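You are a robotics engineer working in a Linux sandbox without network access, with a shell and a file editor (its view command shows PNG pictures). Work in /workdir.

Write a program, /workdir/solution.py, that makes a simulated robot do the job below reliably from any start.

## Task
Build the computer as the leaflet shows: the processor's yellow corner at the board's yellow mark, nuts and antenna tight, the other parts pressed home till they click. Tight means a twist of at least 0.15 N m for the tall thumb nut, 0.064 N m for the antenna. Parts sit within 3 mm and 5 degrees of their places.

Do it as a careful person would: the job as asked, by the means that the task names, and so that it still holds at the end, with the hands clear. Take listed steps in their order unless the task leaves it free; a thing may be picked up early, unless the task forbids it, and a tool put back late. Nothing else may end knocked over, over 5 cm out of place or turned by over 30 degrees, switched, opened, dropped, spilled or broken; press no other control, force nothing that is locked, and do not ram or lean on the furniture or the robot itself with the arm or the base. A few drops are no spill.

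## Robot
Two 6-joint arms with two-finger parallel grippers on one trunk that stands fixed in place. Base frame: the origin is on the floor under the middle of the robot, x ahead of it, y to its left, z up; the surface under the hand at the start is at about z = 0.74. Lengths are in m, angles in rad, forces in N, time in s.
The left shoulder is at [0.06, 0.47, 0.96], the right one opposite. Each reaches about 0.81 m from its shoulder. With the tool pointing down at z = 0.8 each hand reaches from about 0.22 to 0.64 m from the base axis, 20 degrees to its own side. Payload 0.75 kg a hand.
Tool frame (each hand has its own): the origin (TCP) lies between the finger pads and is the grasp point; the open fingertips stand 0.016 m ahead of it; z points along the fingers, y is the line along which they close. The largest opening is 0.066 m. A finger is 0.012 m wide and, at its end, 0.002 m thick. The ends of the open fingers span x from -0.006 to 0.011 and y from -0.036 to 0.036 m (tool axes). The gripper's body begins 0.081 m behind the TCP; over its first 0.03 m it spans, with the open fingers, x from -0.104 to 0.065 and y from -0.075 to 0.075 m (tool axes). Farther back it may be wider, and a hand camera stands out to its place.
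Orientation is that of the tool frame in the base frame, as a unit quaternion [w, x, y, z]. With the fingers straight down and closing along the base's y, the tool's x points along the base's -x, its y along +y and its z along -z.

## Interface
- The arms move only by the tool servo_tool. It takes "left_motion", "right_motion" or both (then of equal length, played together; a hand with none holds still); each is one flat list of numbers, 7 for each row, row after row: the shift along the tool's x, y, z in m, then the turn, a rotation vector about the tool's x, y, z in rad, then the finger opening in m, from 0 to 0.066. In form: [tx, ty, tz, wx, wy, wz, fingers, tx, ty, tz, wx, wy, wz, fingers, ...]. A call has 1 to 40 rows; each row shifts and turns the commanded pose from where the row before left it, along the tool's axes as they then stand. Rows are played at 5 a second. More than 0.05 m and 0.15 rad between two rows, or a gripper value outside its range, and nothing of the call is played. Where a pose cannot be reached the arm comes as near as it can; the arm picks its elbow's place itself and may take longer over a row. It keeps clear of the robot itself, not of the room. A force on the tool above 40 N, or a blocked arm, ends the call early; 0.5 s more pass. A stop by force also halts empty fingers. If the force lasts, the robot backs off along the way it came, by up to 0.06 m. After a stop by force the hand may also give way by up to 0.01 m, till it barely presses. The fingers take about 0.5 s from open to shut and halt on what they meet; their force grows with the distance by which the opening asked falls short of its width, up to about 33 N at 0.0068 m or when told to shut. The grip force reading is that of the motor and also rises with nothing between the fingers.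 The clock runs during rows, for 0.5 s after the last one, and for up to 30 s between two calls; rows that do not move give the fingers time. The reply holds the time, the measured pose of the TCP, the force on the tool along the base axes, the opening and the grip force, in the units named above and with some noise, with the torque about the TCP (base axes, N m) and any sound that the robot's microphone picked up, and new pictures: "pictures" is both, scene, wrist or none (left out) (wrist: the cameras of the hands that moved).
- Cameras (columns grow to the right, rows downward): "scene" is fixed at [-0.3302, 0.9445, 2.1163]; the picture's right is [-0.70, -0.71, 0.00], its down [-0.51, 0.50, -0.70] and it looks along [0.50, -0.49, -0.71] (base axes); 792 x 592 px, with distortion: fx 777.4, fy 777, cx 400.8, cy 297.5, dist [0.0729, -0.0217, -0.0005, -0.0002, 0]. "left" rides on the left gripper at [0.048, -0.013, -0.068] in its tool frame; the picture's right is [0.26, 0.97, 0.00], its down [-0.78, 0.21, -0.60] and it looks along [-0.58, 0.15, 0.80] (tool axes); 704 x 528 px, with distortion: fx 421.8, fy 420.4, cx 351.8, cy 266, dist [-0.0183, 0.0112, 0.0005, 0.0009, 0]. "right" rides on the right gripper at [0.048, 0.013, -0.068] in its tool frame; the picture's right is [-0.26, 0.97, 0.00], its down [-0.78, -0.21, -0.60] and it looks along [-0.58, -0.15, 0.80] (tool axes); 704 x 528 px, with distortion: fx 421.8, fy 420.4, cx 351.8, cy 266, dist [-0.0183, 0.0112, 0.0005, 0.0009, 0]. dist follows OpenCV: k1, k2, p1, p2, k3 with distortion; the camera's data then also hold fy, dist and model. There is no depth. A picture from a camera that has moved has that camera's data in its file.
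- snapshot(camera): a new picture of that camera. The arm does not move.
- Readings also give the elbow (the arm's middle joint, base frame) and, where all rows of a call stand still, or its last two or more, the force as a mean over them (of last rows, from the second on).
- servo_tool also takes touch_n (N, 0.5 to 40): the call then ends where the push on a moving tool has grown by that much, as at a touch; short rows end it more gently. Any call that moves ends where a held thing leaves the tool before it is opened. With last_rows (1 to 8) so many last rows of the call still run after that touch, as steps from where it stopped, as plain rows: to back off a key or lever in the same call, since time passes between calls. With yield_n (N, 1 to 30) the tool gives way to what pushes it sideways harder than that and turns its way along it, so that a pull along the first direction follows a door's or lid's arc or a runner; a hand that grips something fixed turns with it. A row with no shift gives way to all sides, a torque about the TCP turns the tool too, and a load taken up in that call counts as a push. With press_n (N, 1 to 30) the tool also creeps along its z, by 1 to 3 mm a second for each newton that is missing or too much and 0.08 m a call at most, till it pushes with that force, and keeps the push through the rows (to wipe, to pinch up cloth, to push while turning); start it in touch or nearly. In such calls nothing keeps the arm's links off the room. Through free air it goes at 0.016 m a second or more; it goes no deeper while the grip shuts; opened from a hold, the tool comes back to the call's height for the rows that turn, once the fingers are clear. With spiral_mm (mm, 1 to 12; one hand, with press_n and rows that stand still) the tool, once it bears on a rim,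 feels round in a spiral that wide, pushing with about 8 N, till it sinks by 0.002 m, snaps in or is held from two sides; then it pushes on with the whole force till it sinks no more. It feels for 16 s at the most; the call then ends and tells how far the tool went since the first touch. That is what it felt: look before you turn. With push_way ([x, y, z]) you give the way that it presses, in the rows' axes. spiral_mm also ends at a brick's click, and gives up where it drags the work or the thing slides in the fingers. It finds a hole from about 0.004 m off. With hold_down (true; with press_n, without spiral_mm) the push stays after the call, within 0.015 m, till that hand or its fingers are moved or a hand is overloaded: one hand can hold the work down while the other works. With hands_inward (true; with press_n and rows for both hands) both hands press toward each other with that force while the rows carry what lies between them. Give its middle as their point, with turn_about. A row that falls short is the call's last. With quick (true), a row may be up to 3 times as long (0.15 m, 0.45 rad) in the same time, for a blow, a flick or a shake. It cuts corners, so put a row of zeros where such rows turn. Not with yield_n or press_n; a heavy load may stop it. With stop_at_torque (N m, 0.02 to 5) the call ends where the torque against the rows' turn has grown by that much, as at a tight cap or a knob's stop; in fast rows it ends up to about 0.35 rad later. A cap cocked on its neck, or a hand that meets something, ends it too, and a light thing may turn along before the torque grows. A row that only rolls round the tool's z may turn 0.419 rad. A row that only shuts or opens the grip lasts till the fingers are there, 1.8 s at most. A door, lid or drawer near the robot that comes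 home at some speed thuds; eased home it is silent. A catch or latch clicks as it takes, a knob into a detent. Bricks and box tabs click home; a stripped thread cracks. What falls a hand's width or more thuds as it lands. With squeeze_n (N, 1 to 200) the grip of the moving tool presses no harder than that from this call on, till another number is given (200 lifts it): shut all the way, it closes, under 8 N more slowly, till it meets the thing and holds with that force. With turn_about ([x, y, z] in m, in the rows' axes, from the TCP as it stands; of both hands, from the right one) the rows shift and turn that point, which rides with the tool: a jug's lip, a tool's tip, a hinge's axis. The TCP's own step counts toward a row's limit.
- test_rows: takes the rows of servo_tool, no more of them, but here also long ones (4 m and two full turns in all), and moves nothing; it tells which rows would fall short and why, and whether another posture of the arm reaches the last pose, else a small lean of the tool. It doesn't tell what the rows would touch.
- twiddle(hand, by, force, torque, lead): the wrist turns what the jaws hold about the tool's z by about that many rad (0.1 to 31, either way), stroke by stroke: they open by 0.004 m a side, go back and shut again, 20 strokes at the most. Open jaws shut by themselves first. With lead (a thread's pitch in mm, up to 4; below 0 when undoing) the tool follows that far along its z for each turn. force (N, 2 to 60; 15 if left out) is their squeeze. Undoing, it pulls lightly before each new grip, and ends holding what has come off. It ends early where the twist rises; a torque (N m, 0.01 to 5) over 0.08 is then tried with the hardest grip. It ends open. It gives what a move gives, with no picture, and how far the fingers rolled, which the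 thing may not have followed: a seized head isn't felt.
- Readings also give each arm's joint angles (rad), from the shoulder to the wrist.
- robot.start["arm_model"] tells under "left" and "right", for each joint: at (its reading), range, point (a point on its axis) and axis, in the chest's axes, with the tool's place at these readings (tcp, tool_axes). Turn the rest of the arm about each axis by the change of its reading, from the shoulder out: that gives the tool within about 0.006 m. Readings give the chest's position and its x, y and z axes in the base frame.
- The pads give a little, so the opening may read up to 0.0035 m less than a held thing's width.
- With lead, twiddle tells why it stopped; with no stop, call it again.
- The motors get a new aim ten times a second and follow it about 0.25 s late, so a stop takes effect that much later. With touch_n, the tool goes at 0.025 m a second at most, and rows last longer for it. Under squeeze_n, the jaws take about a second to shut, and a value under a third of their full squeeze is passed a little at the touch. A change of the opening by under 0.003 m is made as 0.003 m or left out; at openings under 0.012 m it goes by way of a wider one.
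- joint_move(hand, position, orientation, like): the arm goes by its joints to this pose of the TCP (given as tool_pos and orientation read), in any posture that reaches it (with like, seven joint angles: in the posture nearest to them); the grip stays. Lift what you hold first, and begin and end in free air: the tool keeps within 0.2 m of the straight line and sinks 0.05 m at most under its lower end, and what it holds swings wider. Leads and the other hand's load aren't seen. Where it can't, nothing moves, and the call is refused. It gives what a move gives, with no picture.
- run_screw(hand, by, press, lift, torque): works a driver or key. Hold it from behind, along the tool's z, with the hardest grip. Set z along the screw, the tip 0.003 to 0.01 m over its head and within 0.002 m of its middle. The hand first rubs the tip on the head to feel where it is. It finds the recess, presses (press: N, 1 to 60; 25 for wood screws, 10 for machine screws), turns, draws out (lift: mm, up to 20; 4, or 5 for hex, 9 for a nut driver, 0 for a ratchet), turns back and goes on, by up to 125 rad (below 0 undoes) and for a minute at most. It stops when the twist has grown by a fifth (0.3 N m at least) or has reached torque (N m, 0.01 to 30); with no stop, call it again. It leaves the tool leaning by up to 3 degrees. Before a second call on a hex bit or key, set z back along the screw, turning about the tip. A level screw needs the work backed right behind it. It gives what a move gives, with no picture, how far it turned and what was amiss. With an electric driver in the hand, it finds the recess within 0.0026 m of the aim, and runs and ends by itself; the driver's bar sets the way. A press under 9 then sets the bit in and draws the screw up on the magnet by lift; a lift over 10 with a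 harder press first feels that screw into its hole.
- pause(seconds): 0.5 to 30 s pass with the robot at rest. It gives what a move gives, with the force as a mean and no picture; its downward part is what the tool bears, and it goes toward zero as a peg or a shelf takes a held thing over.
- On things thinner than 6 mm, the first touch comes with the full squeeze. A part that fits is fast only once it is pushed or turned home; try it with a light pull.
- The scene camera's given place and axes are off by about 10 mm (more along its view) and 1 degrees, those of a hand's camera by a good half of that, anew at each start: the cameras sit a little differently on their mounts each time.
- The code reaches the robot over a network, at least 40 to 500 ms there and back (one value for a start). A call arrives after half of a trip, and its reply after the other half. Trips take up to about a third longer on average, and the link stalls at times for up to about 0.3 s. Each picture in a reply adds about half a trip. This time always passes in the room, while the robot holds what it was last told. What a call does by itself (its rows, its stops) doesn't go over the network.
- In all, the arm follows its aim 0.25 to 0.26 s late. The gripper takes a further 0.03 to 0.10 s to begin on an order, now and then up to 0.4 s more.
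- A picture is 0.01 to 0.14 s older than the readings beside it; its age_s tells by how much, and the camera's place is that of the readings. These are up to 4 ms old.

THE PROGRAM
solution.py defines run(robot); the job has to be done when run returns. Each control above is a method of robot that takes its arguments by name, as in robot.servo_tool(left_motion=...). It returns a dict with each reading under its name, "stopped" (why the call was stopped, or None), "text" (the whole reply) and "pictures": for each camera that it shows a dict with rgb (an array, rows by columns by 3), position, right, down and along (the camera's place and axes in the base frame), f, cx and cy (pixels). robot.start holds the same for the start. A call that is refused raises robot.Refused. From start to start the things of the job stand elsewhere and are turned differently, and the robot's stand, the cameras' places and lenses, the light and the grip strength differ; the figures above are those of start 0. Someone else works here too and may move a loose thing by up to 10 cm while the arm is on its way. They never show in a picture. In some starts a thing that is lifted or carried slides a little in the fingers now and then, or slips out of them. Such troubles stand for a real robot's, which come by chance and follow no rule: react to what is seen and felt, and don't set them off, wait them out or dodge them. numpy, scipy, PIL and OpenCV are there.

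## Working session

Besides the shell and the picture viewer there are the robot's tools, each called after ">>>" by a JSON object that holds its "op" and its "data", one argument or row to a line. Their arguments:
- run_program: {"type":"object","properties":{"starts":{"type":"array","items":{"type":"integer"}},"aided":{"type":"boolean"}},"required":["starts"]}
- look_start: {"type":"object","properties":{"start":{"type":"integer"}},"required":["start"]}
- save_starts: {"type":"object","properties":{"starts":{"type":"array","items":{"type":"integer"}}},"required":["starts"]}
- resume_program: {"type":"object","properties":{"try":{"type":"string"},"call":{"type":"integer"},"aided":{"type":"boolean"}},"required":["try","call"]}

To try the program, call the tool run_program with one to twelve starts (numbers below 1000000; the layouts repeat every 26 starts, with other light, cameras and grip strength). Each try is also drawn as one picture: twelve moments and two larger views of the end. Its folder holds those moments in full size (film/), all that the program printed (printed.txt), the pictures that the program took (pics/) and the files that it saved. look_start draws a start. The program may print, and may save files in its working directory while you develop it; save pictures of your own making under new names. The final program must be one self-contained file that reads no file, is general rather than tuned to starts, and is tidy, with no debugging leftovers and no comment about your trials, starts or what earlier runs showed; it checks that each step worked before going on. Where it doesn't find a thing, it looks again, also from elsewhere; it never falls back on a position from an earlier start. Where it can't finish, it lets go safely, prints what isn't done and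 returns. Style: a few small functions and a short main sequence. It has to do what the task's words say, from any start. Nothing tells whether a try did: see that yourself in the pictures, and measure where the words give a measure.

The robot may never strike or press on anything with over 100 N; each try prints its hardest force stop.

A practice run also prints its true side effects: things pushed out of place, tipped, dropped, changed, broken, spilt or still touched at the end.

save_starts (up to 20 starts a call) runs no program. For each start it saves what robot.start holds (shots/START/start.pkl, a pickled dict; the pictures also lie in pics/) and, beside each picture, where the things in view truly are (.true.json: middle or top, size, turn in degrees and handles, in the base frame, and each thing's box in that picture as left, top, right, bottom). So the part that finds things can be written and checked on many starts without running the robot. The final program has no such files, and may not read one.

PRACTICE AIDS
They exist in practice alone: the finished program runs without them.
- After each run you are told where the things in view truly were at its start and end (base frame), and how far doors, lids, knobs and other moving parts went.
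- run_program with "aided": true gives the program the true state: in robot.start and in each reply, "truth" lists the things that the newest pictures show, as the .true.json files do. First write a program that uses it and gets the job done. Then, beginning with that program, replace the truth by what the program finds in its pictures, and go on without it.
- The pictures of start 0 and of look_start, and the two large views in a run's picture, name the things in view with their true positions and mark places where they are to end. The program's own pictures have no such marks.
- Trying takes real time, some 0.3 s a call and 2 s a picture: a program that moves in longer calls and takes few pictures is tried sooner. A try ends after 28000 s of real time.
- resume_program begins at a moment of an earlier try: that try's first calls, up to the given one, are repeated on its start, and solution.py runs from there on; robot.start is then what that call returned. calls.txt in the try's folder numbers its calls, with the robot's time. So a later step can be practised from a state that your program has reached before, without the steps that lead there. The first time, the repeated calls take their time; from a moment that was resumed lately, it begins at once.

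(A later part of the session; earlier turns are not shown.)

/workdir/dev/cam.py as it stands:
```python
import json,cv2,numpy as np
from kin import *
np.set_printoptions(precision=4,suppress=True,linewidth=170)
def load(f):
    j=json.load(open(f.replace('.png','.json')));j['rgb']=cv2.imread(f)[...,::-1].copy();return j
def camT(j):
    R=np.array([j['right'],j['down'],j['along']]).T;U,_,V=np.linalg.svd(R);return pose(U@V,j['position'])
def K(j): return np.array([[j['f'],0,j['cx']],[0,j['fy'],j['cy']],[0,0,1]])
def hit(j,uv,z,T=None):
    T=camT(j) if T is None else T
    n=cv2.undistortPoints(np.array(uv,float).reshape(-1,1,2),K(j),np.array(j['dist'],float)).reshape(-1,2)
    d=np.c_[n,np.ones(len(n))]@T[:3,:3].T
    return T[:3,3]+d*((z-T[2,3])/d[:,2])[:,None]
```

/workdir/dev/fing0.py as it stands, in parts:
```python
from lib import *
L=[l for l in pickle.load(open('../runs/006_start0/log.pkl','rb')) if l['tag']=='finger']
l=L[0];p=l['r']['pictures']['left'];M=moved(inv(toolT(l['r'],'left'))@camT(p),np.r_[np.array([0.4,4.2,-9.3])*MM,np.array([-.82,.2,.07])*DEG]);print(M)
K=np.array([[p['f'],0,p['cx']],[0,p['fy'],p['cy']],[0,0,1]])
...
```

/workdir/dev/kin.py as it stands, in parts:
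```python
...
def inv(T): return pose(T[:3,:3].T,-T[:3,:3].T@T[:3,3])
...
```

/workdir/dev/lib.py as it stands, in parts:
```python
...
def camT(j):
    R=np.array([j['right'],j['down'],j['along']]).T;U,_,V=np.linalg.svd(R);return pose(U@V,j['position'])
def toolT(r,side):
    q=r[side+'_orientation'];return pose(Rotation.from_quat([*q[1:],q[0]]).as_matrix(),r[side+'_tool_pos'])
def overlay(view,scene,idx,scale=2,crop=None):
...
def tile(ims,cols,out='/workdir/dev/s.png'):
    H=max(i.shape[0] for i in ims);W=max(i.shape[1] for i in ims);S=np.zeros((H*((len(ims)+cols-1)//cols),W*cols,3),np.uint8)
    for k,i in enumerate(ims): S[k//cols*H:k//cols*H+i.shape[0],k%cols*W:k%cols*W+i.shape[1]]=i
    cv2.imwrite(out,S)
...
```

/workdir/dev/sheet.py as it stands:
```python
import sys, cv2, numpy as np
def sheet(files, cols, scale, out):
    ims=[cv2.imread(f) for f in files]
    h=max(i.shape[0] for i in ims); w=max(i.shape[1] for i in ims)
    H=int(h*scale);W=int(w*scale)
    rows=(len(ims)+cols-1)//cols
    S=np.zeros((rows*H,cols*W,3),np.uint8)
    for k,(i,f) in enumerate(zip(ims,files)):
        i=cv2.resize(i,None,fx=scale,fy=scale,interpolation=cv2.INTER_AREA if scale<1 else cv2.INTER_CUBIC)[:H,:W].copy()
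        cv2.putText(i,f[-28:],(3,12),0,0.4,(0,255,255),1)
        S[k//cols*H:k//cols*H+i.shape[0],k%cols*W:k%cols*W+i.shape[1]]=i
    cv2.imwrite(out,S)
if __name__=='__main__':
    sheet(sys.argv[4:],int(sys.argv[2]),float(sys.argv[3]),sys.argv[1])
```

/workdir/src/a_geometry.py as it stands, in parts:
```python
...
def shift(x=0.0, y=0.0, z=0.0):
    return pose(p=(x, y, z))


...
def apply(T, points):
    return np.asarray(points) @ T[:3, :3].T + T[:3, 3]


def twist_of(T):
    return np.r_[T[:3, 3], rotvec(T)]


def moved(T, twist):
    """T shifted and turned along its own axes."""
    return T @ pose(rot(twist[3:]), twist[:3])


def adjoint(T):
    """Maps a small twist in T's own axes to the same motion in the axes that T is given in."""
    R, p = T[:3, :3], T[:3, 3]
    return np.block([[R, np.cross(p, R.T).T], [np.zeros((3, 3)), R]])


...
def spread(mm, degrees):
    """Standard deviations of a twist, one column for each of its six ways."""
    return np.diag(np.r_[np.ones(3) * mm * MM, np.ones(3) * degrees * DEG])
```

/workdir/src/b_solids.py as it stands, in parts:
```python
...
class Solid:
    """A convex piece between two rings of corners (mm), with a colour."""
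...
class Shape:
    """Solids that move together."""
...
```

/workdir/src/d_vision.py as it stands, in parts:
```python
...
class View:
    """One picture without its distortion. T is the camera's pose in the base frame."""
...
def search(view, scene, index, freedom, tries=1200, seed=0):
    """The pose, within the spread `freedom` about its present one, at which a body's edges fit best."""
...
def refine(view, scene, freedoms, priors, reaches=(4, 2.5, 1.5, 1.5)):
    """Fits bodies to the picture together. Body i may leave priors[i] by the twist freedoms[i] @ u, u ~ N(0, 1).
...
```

View /workdir/dev/s.png

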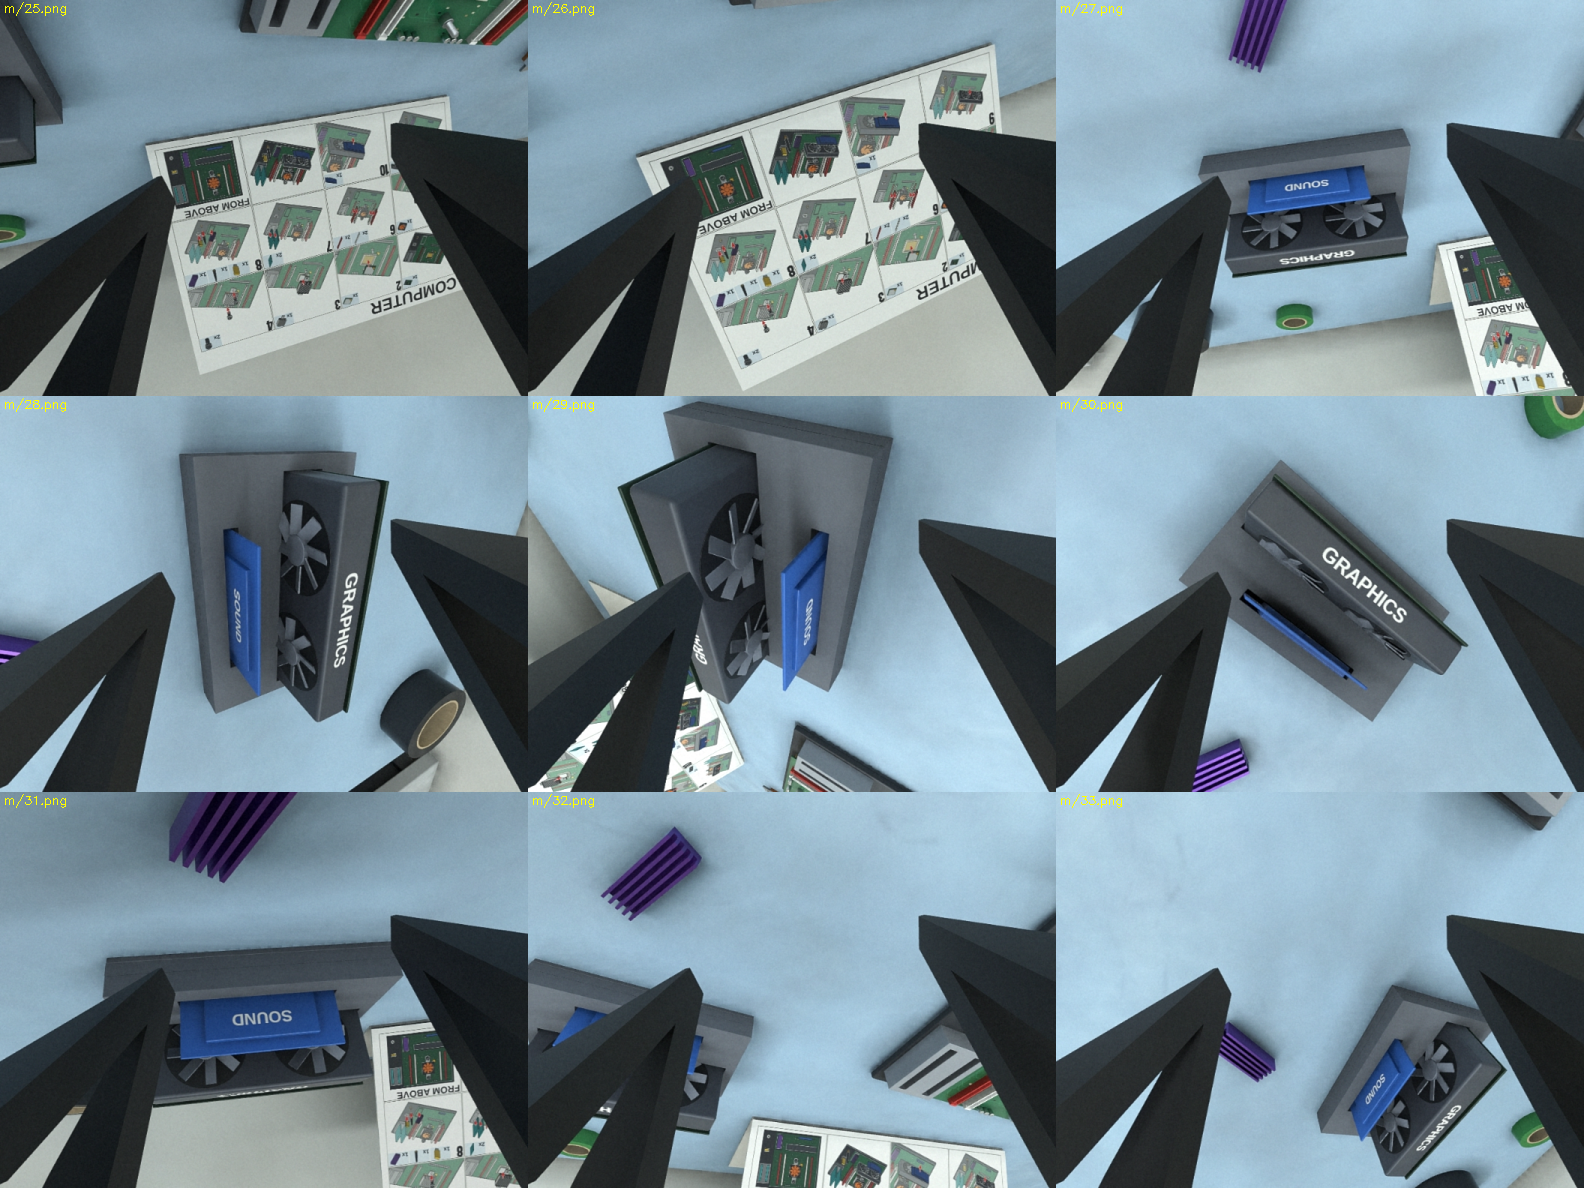

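View /workdir/dev/s2.png

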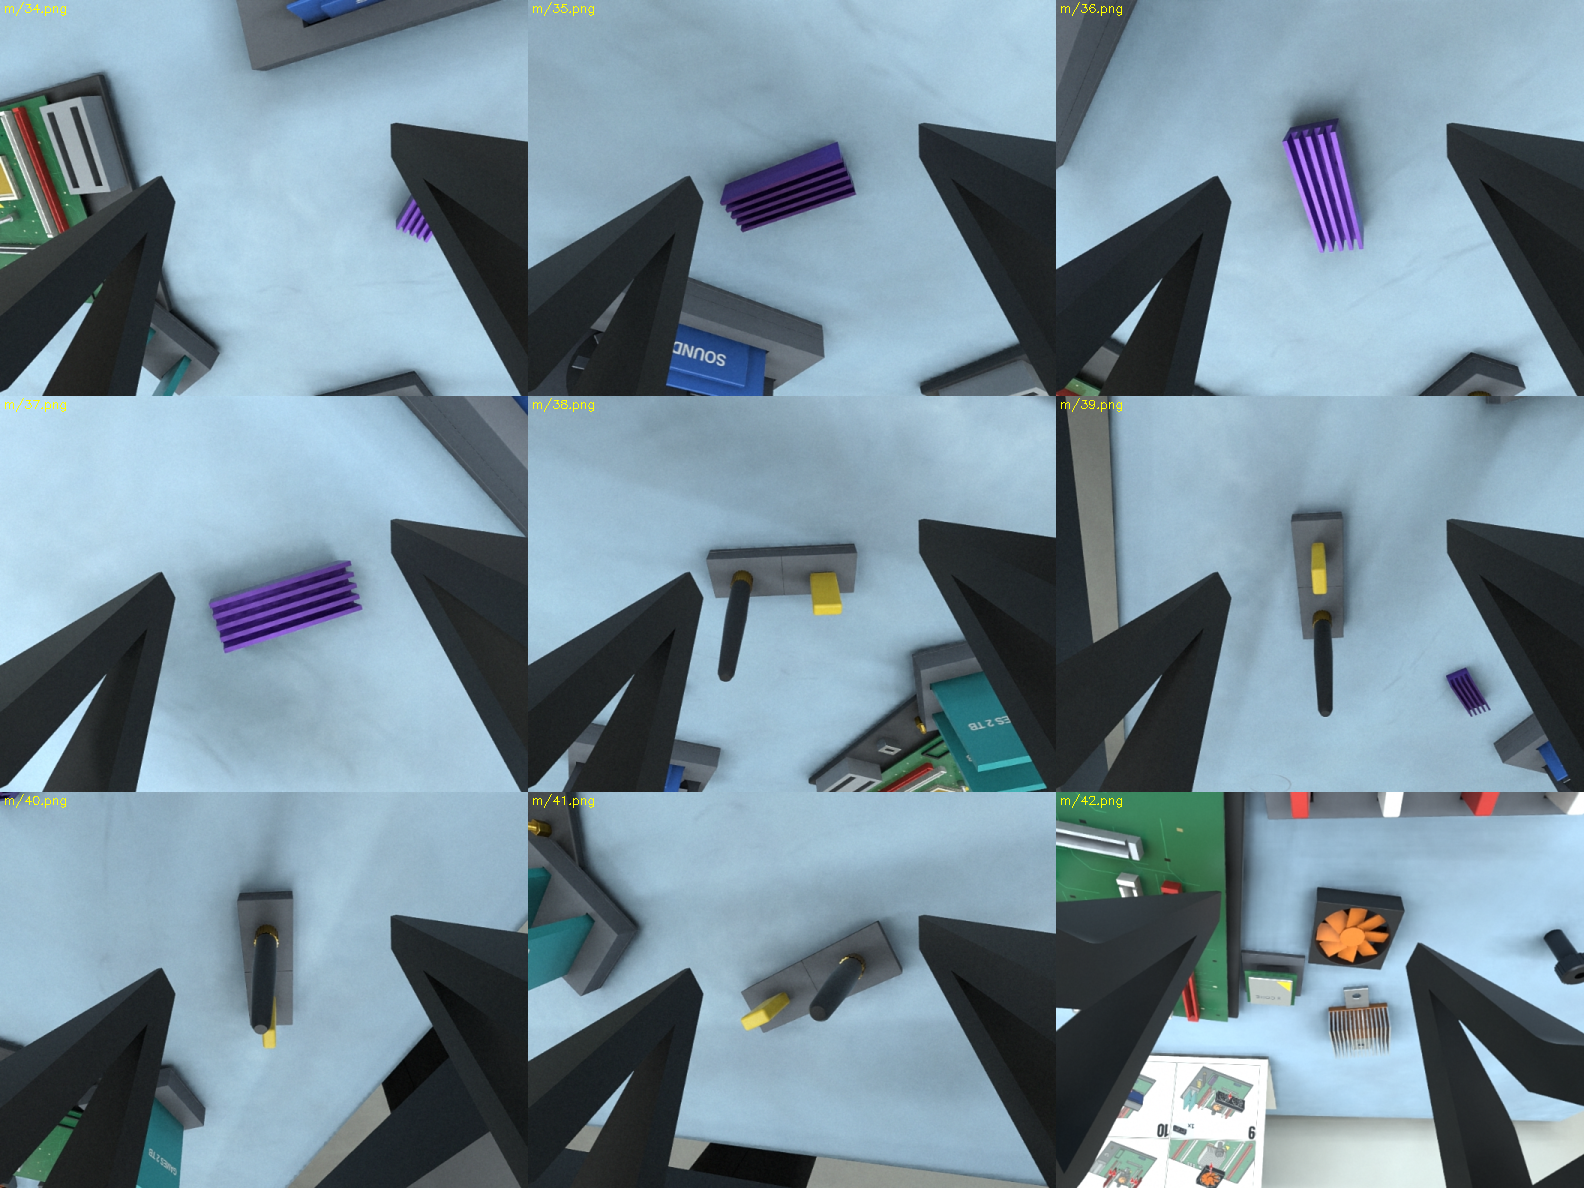

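```bash
cd /workdir/dev; python3 sheet.py s.png 3 0.75 m/43.png m/44.png m/45.png m/46.png m/47.png m/48.png m/49.png m/50.png m/51.png; python3 sheet.py s2.png 3 0.75 m/52.png m/53.png m/54.png m/55.png m/56.png m/57.png m/58.png m/02.png m/08.png
```

```text
(no output)
```

View /workdir/dev/s.png

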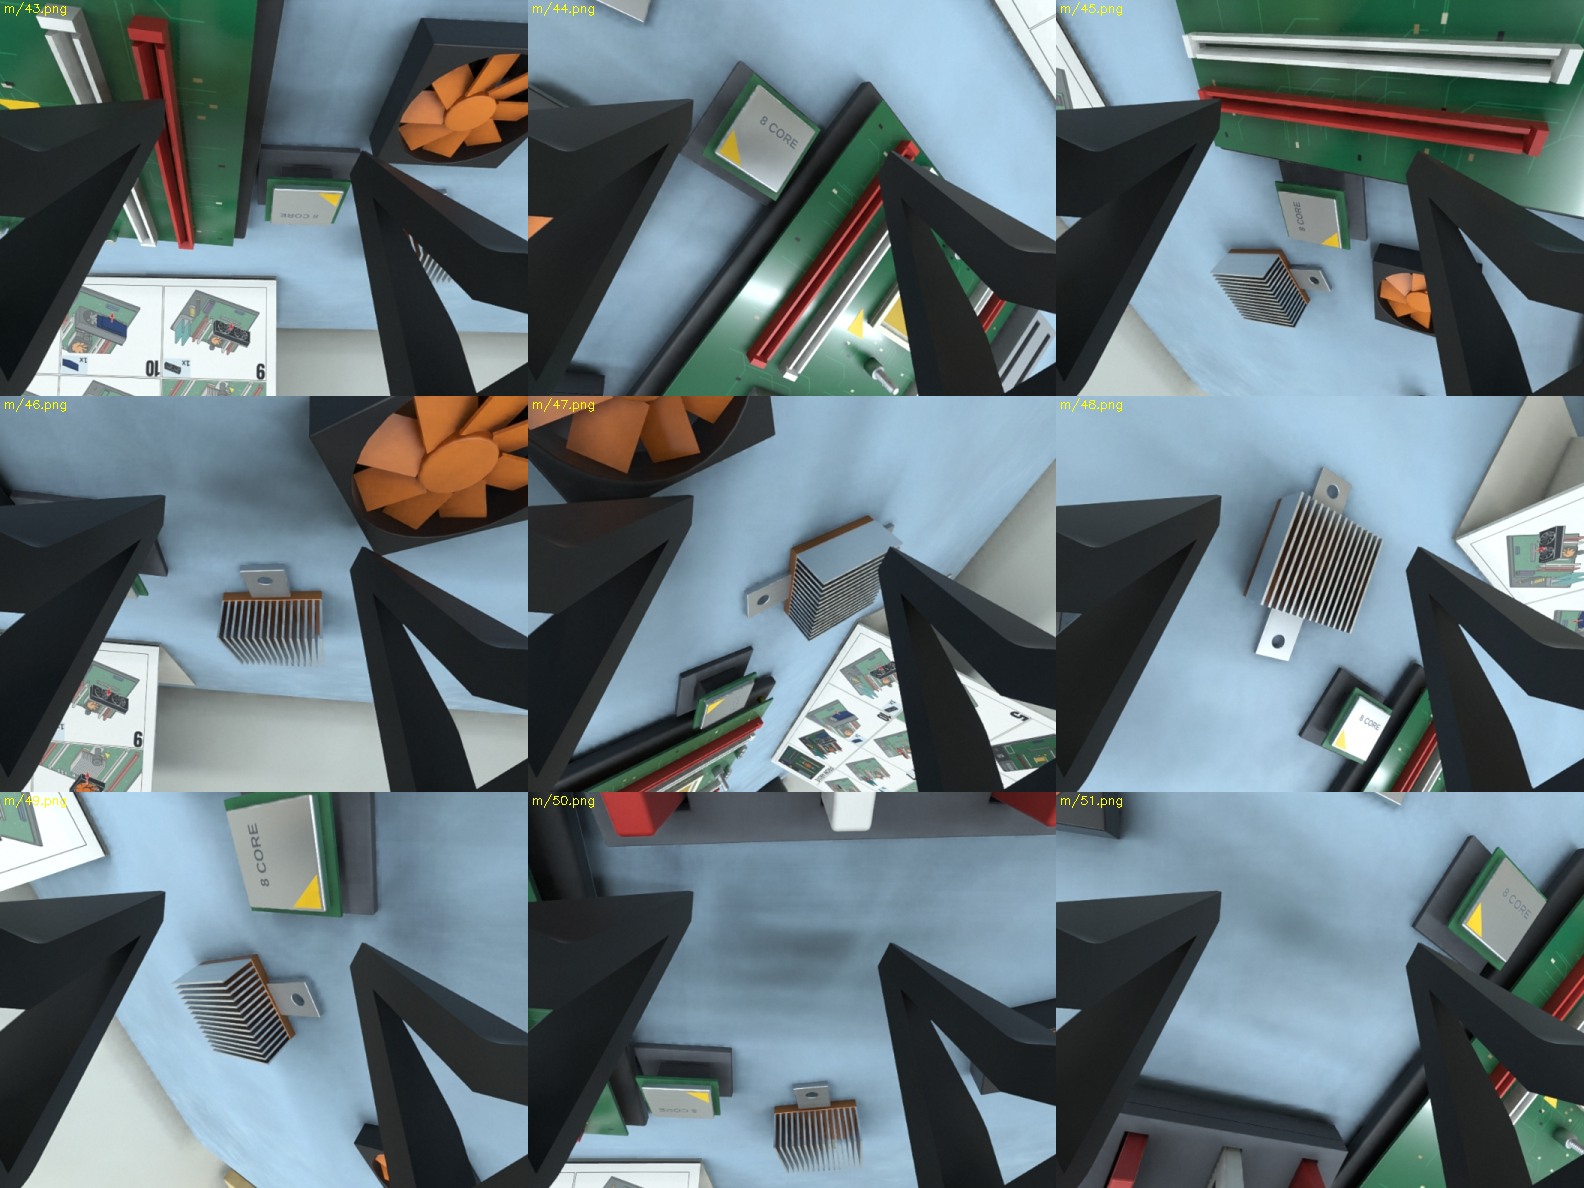

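View /workdir/dev/s2.png

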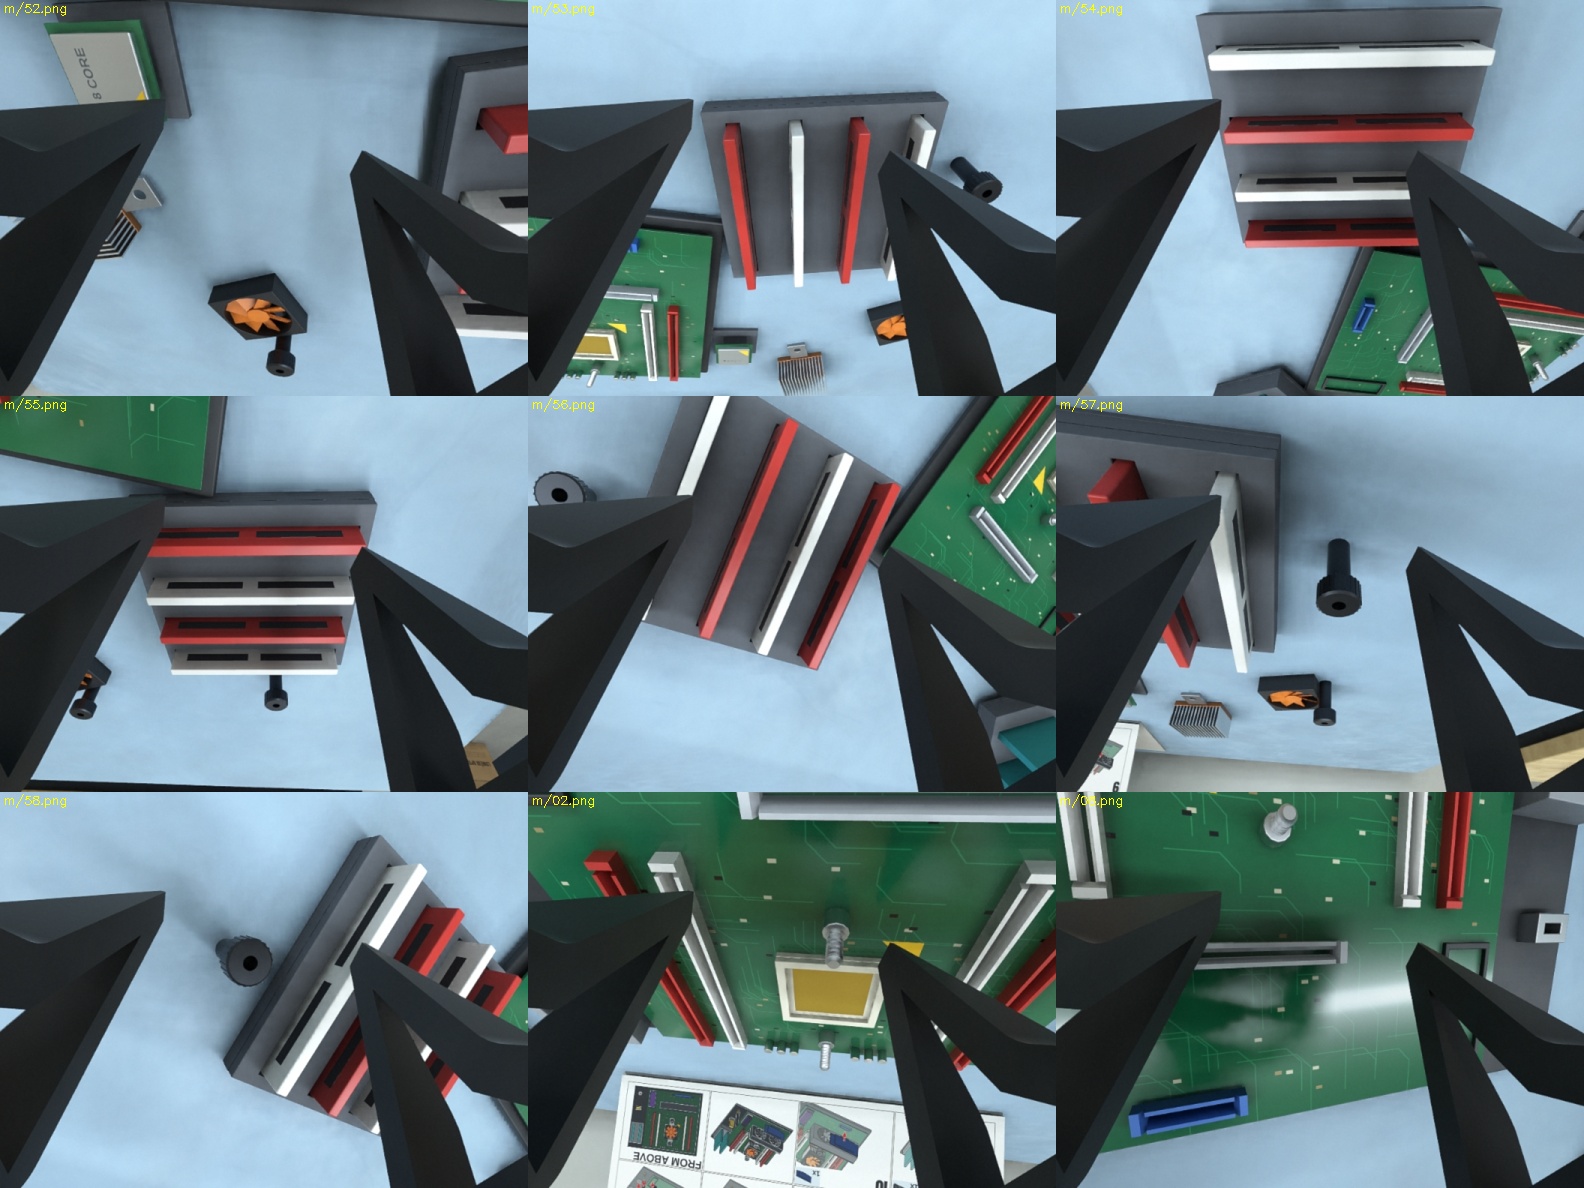

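```bash
cd /workdir/dev; cat > t.py <<'E'
from lib import *
L=[l for l in pickle.load(open('../runs/006_start0/log.pkl','rb')) if l['tag']=='finger']
ims=[]
for k in (0,1,2,4,5,6):
    l=L[k];p=l['r']['pictures'][l['side']];print(l['side'],l['r'][l['side']+'_finger_gap'],[k for k in p if k!='rgb'])
    im=np.clip(255*(p['rgb'][...,::-1]/255.)**.55,0,255).astype(np.uint8).copy()
    for x in range(0,704,100): cv2.line(im,(x,0),(x,8),(0,0,255));cv2.putText(im,str(x),(x,20),0,.4,(0,0,255))
    for y in range(0,528,100): cv2.line(im,(0,y),(8,y),(0,0,255));cv2.putText(im,str(y),(10,y+4),0,.4,(0,0,255))
    ims.append(im)
tile(ims,2)
H=[l for l in pickle.load(open('../runs/007_start0/log.pkl','rb')) if l['tag']=='hand']
tile([np.clip(255*(l['r']['pictures']['right']['rgb'][::-1,::-1,::-1]/255.)**.55,0,255).astype(np.uint8) for l in H[:4]],2,'s2.png')
E
python3 t.py; python3 fing0.py
```

```text
left 0.0661 ['position', 'right', 'down', 'along', 'f', 'cx', 'cy', 'fy', 'dist', 'model', 'age_s']
left 0.0451 ['position', 'right', 'down', 'along', 'f', 'cx', 'cy', 'fy', 'dist', 'model', 'age_s']
left 0.0249 ['position', 'right', 'down', 'along', 'f', 'cx', 'cy', 'fy', 'dist', 'model', 'age_s']
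left 0.0 ['position', 'right', 'down', 'along', 'f', 'cx', 'cy', 'fy', 'dist', 'model', 'age_s']
right 0.0661 ['position', 'right', 'down', 'along', 'f', 'cx', 'cy', 'fy', 'dist', 'model', 'age_s']
right 0.03 ['position', 'right', 'down', 'along', 'f', 'cx', 'cy', 'fy', 'dist', 'model', 'age_s']
[[ 0.257 -0.768 -0.587  0.049]
 [ 0.967  0.202  0.158 -0.012]
 [-0.003 -0.608  0.794 -0.077]
 [ 0.     0.     0.     1.   ]]
tip+ [ 8.065  0.831 16.739] tip- [-2.603  1.138 18.255] win [0.907 3.166 0.8  ]
knee [ 19.037   5.592 -37.292] knee in [ 11.3     5.425 -42.755]
Ltip+ [ 8.57   0.904 17.348] Lwin [ 1.753 -1.096  0.277] Lknee [ 19.481  -4.889 -36.928]
plane [array([ 8.811,  0.   , 15.037]), array([-1.475,  0.   , 15.831]), array([-15.126,   0.   , -49.849]), array([ -9.117,   0.   , -50.97 ]), array([ 29.099,   0.   , -49.818]), array([ 32.039,   0.   , -54.45 ]), array([ 30.978,   0.   , -59.239]), array([ 26.635,   0.   , -62.328]), array([ 26.201,   0.   , -58.509]), array([ 13.795,  -0.   , -62.241])]
base [ 21.16    5.958 -58.748] [ 20.716  -6.447 -58.236] apex [ 26.694   5.696 -55.215] sq [ 20.386  10.993 -58.45 ] [ 20.983 -11.003 -58.559] [ 20.86   -9.541 -63.771]
L outer [ 30.137 -20.    -64.605] [ 25.802  20.    -59.671]
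[[0.1632 0.0256 0.74  ]
 [0.1618 0.3318 0.74  ]]
```

View /workdir/dev/s.png

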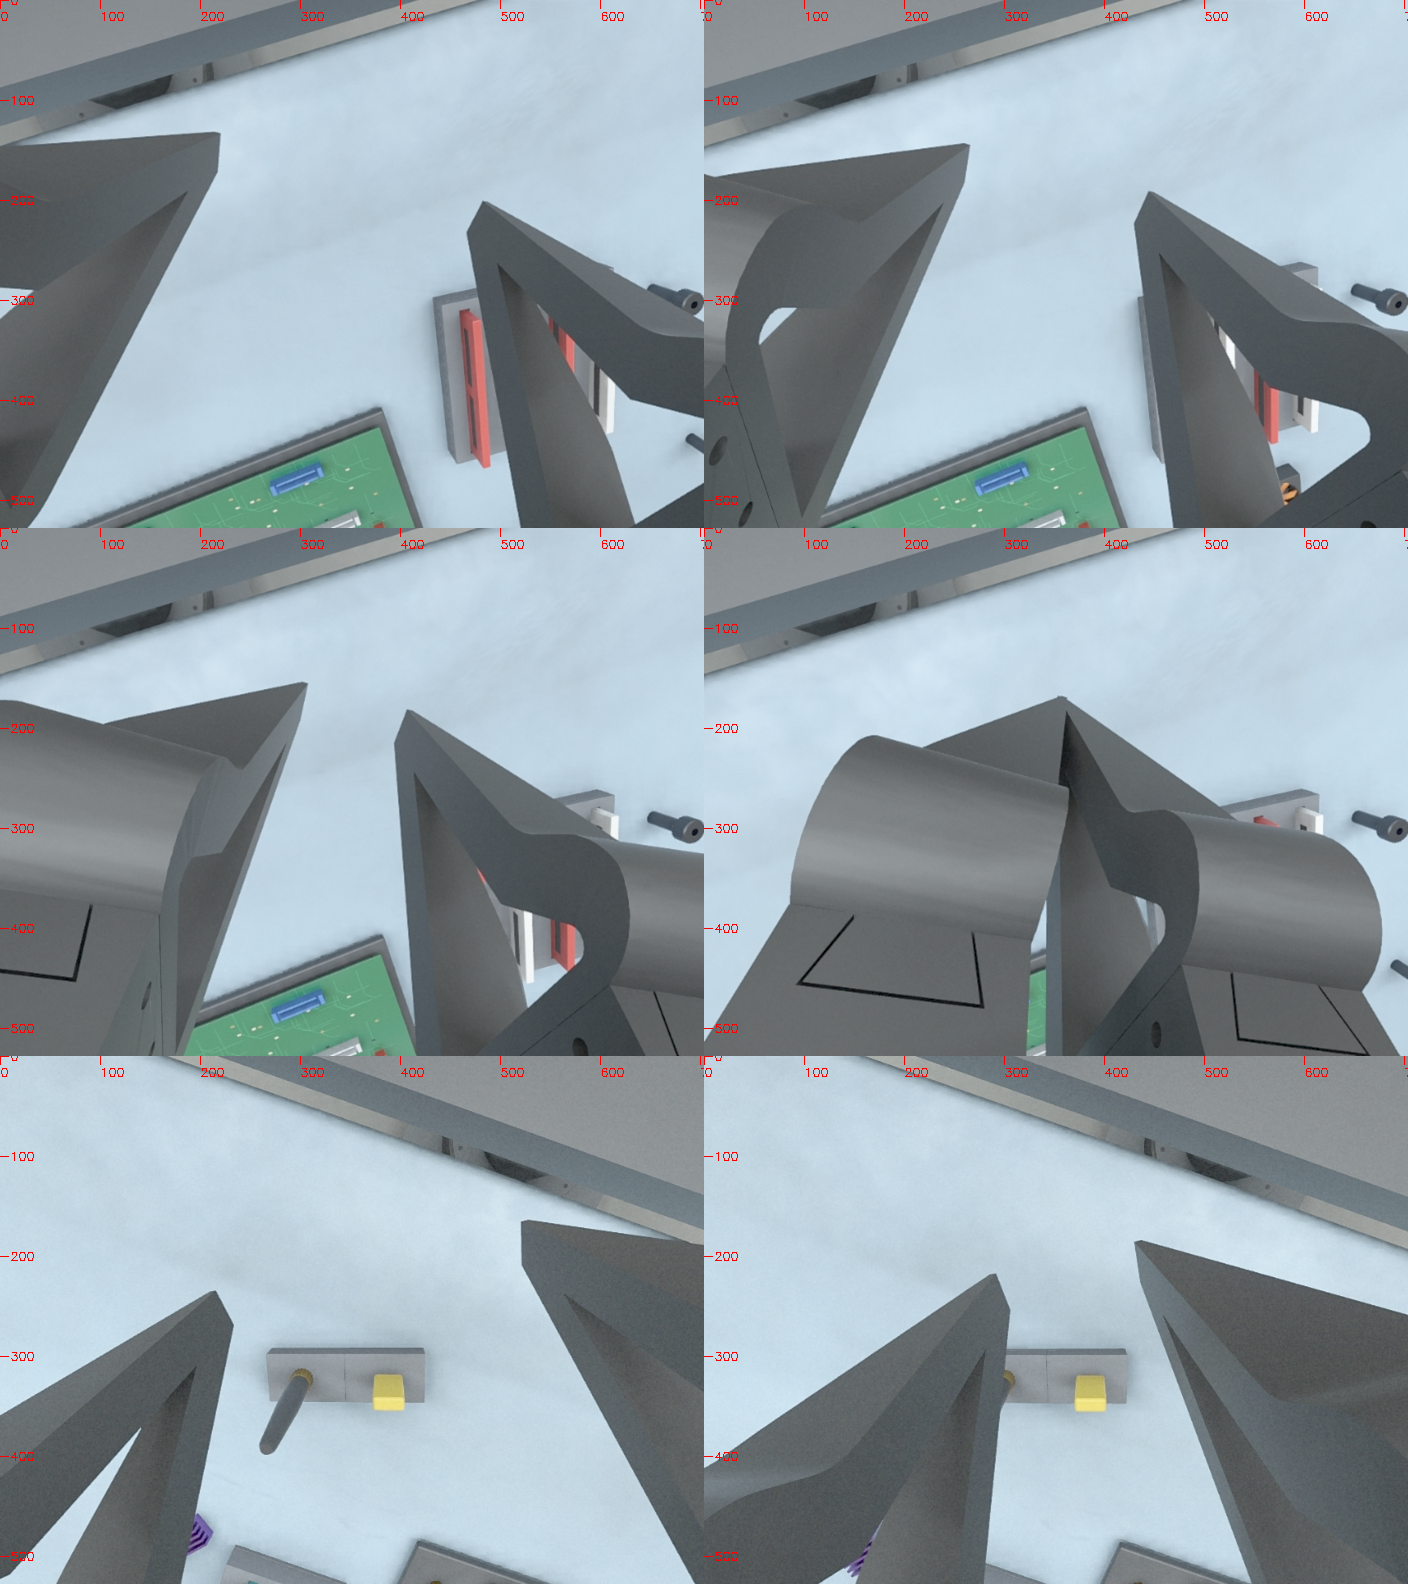

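View /workdir/dev/s2.png

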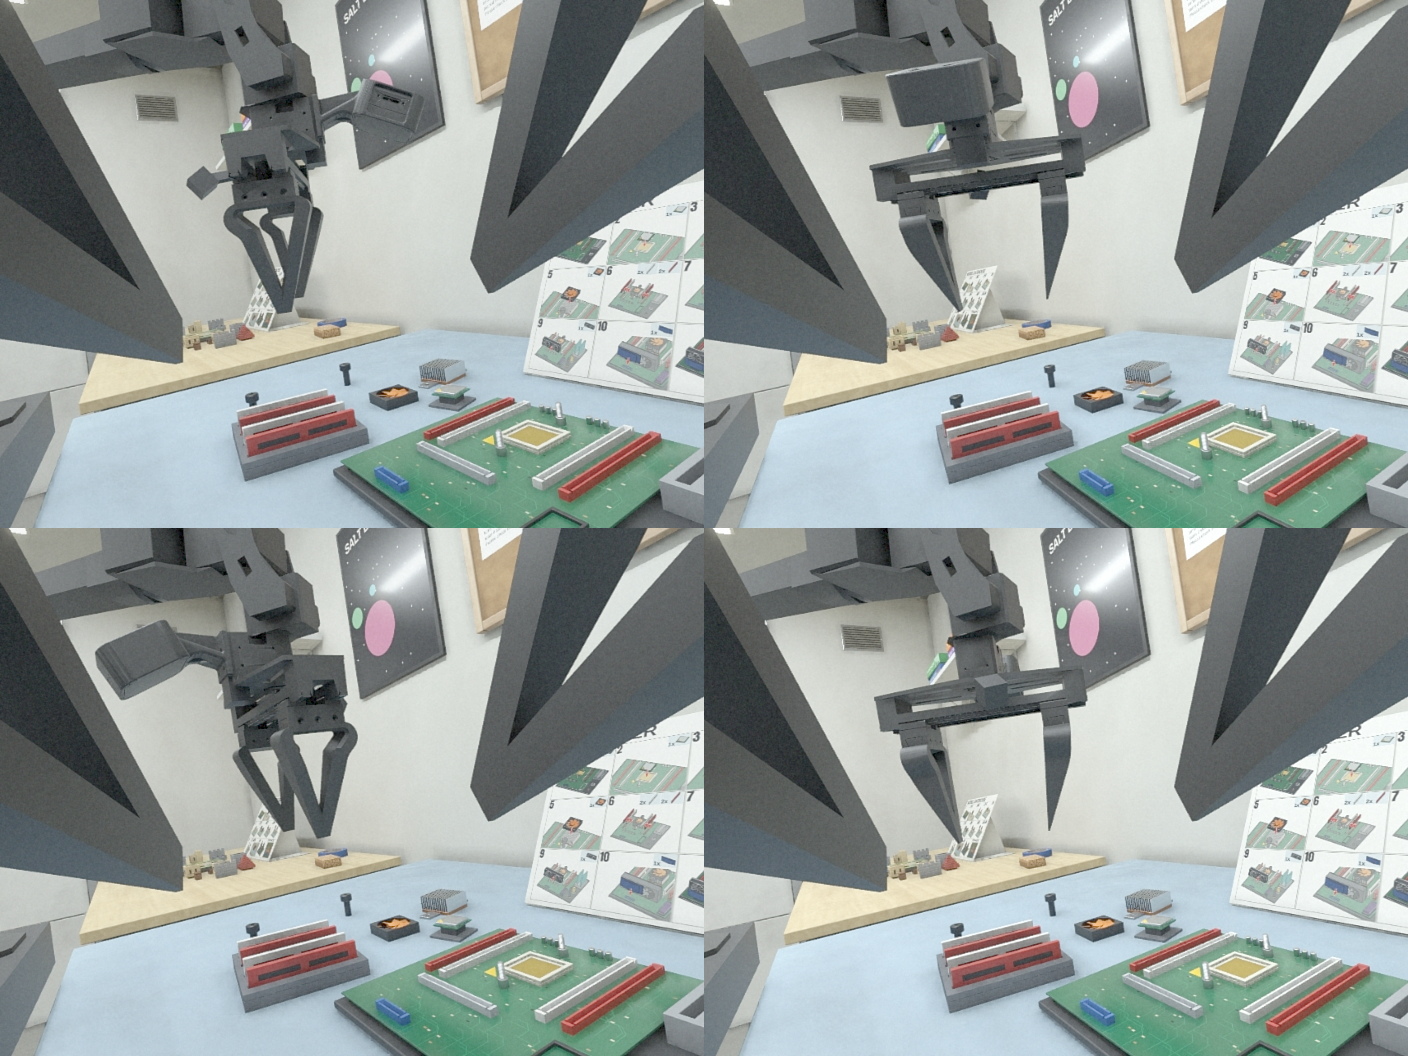

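```bash
cd /workdir/dev; cat > mfing.py <<'E'
from lib import *
FIN=(42,46,50)
def finger(P,s):
    p=type('P',(),P)
    def ring(pts): return [(x,s*y,z) for x,y,z in pts]
    S=[]
    S.append(Solid(ring([(p.ta,p.ty,p.tz),(p.ta,p.tyo,p.tz),(p.tm,p.tyo,p.tz),(p.tm,p.ty,p.tz)]),ring([(p.ka,p.ky,-37),(p.ka,p.kyo,-37),(p.kai,p.kyo,-37),(p.kai,p.ky,-37)]),FIN))
    S.append(Solid(ring([(p.tb,p.ty,p.tz),(p.tb,p.tyo,p.tz),(p.tn,p.tyo,p.tz),(p.tn,p.ty,p.tz)]),ring([(p.kb,p.ky,-37),(p.kb,p.kyo,-37),(p.kbi,p.kyo,-37),(p.kbi,p.ky,-37)]),FIN))
    for m in (1,-1):
        f=lambda x:2.7+m*(x-2.7)
        o=[(f(19),-37),(f(24.5),-45),(f(27.5),-51),(f(26.5),-57),(f(21),-59),(f(11.3),-42.7),(f(10),-37)]
        S.append(Solid(ring([(x,5.5,z) for x,z in o]),ring([(x,p.kyo+.5,z) for x,z in o]),FIN,False))
    S.append(box((-15.5,21),sorted((s*6,s*26)),(-81,-58.5),FIN,False))
    return Shape(S)
def build(P): return [finger(P,1),finger(P,-1)]
P=dict(ta=8.3,tb=-2.6,tm=2,tn=3,ty=.9,tyo=2.5,tz=17.3,ka=19.2,kai=10,kb=-13.8,kbi=-4.6,ky=5.3,kyo=20)
if __name__=='__main__':
    L=[l for l in pickle.load(open('../runs/006_start0/log.pkl','rb')) if l['tag']=='finger']
    sh=build(P);ims=[];obs=[]
    M={}
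    for l in L:
        side=l['side'];p=l['r']['pictures'][side];g=l['r'][side+'_finger_gap'];m=inv(toolT(l['r'],side))@camT(p)
        if side=='left': m=moved(m,np.r_[np.array([0.4,4.2,-9.3])*MM,np.array([-.82,.2,.07])*DEG])
        v=View(p,M.get(side,m));T=[shift(y=g/2),shift(y=-g/2)]
        if side=='right' and side not in M:
            both=Shape([s for k in (0,1) for s in [Solid(*np.split((apply(T[k],x.corners))/MM,2),x.colour,x.sharp) for x in sh[k].solids]])
            sc=[(both,np.eye(4))];H=search(v,sc,0,adjoint(m)@spread(6,.7),3000);sc=[(both,H)];print(refine(v,sc,{0:adjoint(m)@spread(6,.7)},{0:np.eye(4)})[0]);v.T=M[side]=inv(sc[0][1])@m;print(twist_of(inv(m)@v.T))
        ims.append(overlay(v,list(zip(sh,T)),[0,1],1))
    tile(ims,3)
E
python3 mfing.py
```

```text
{0: (np.float64(0.36619533591693443), 382)}
[-0.006 -0.     0.003  0.034  0.031 -0.007]
```

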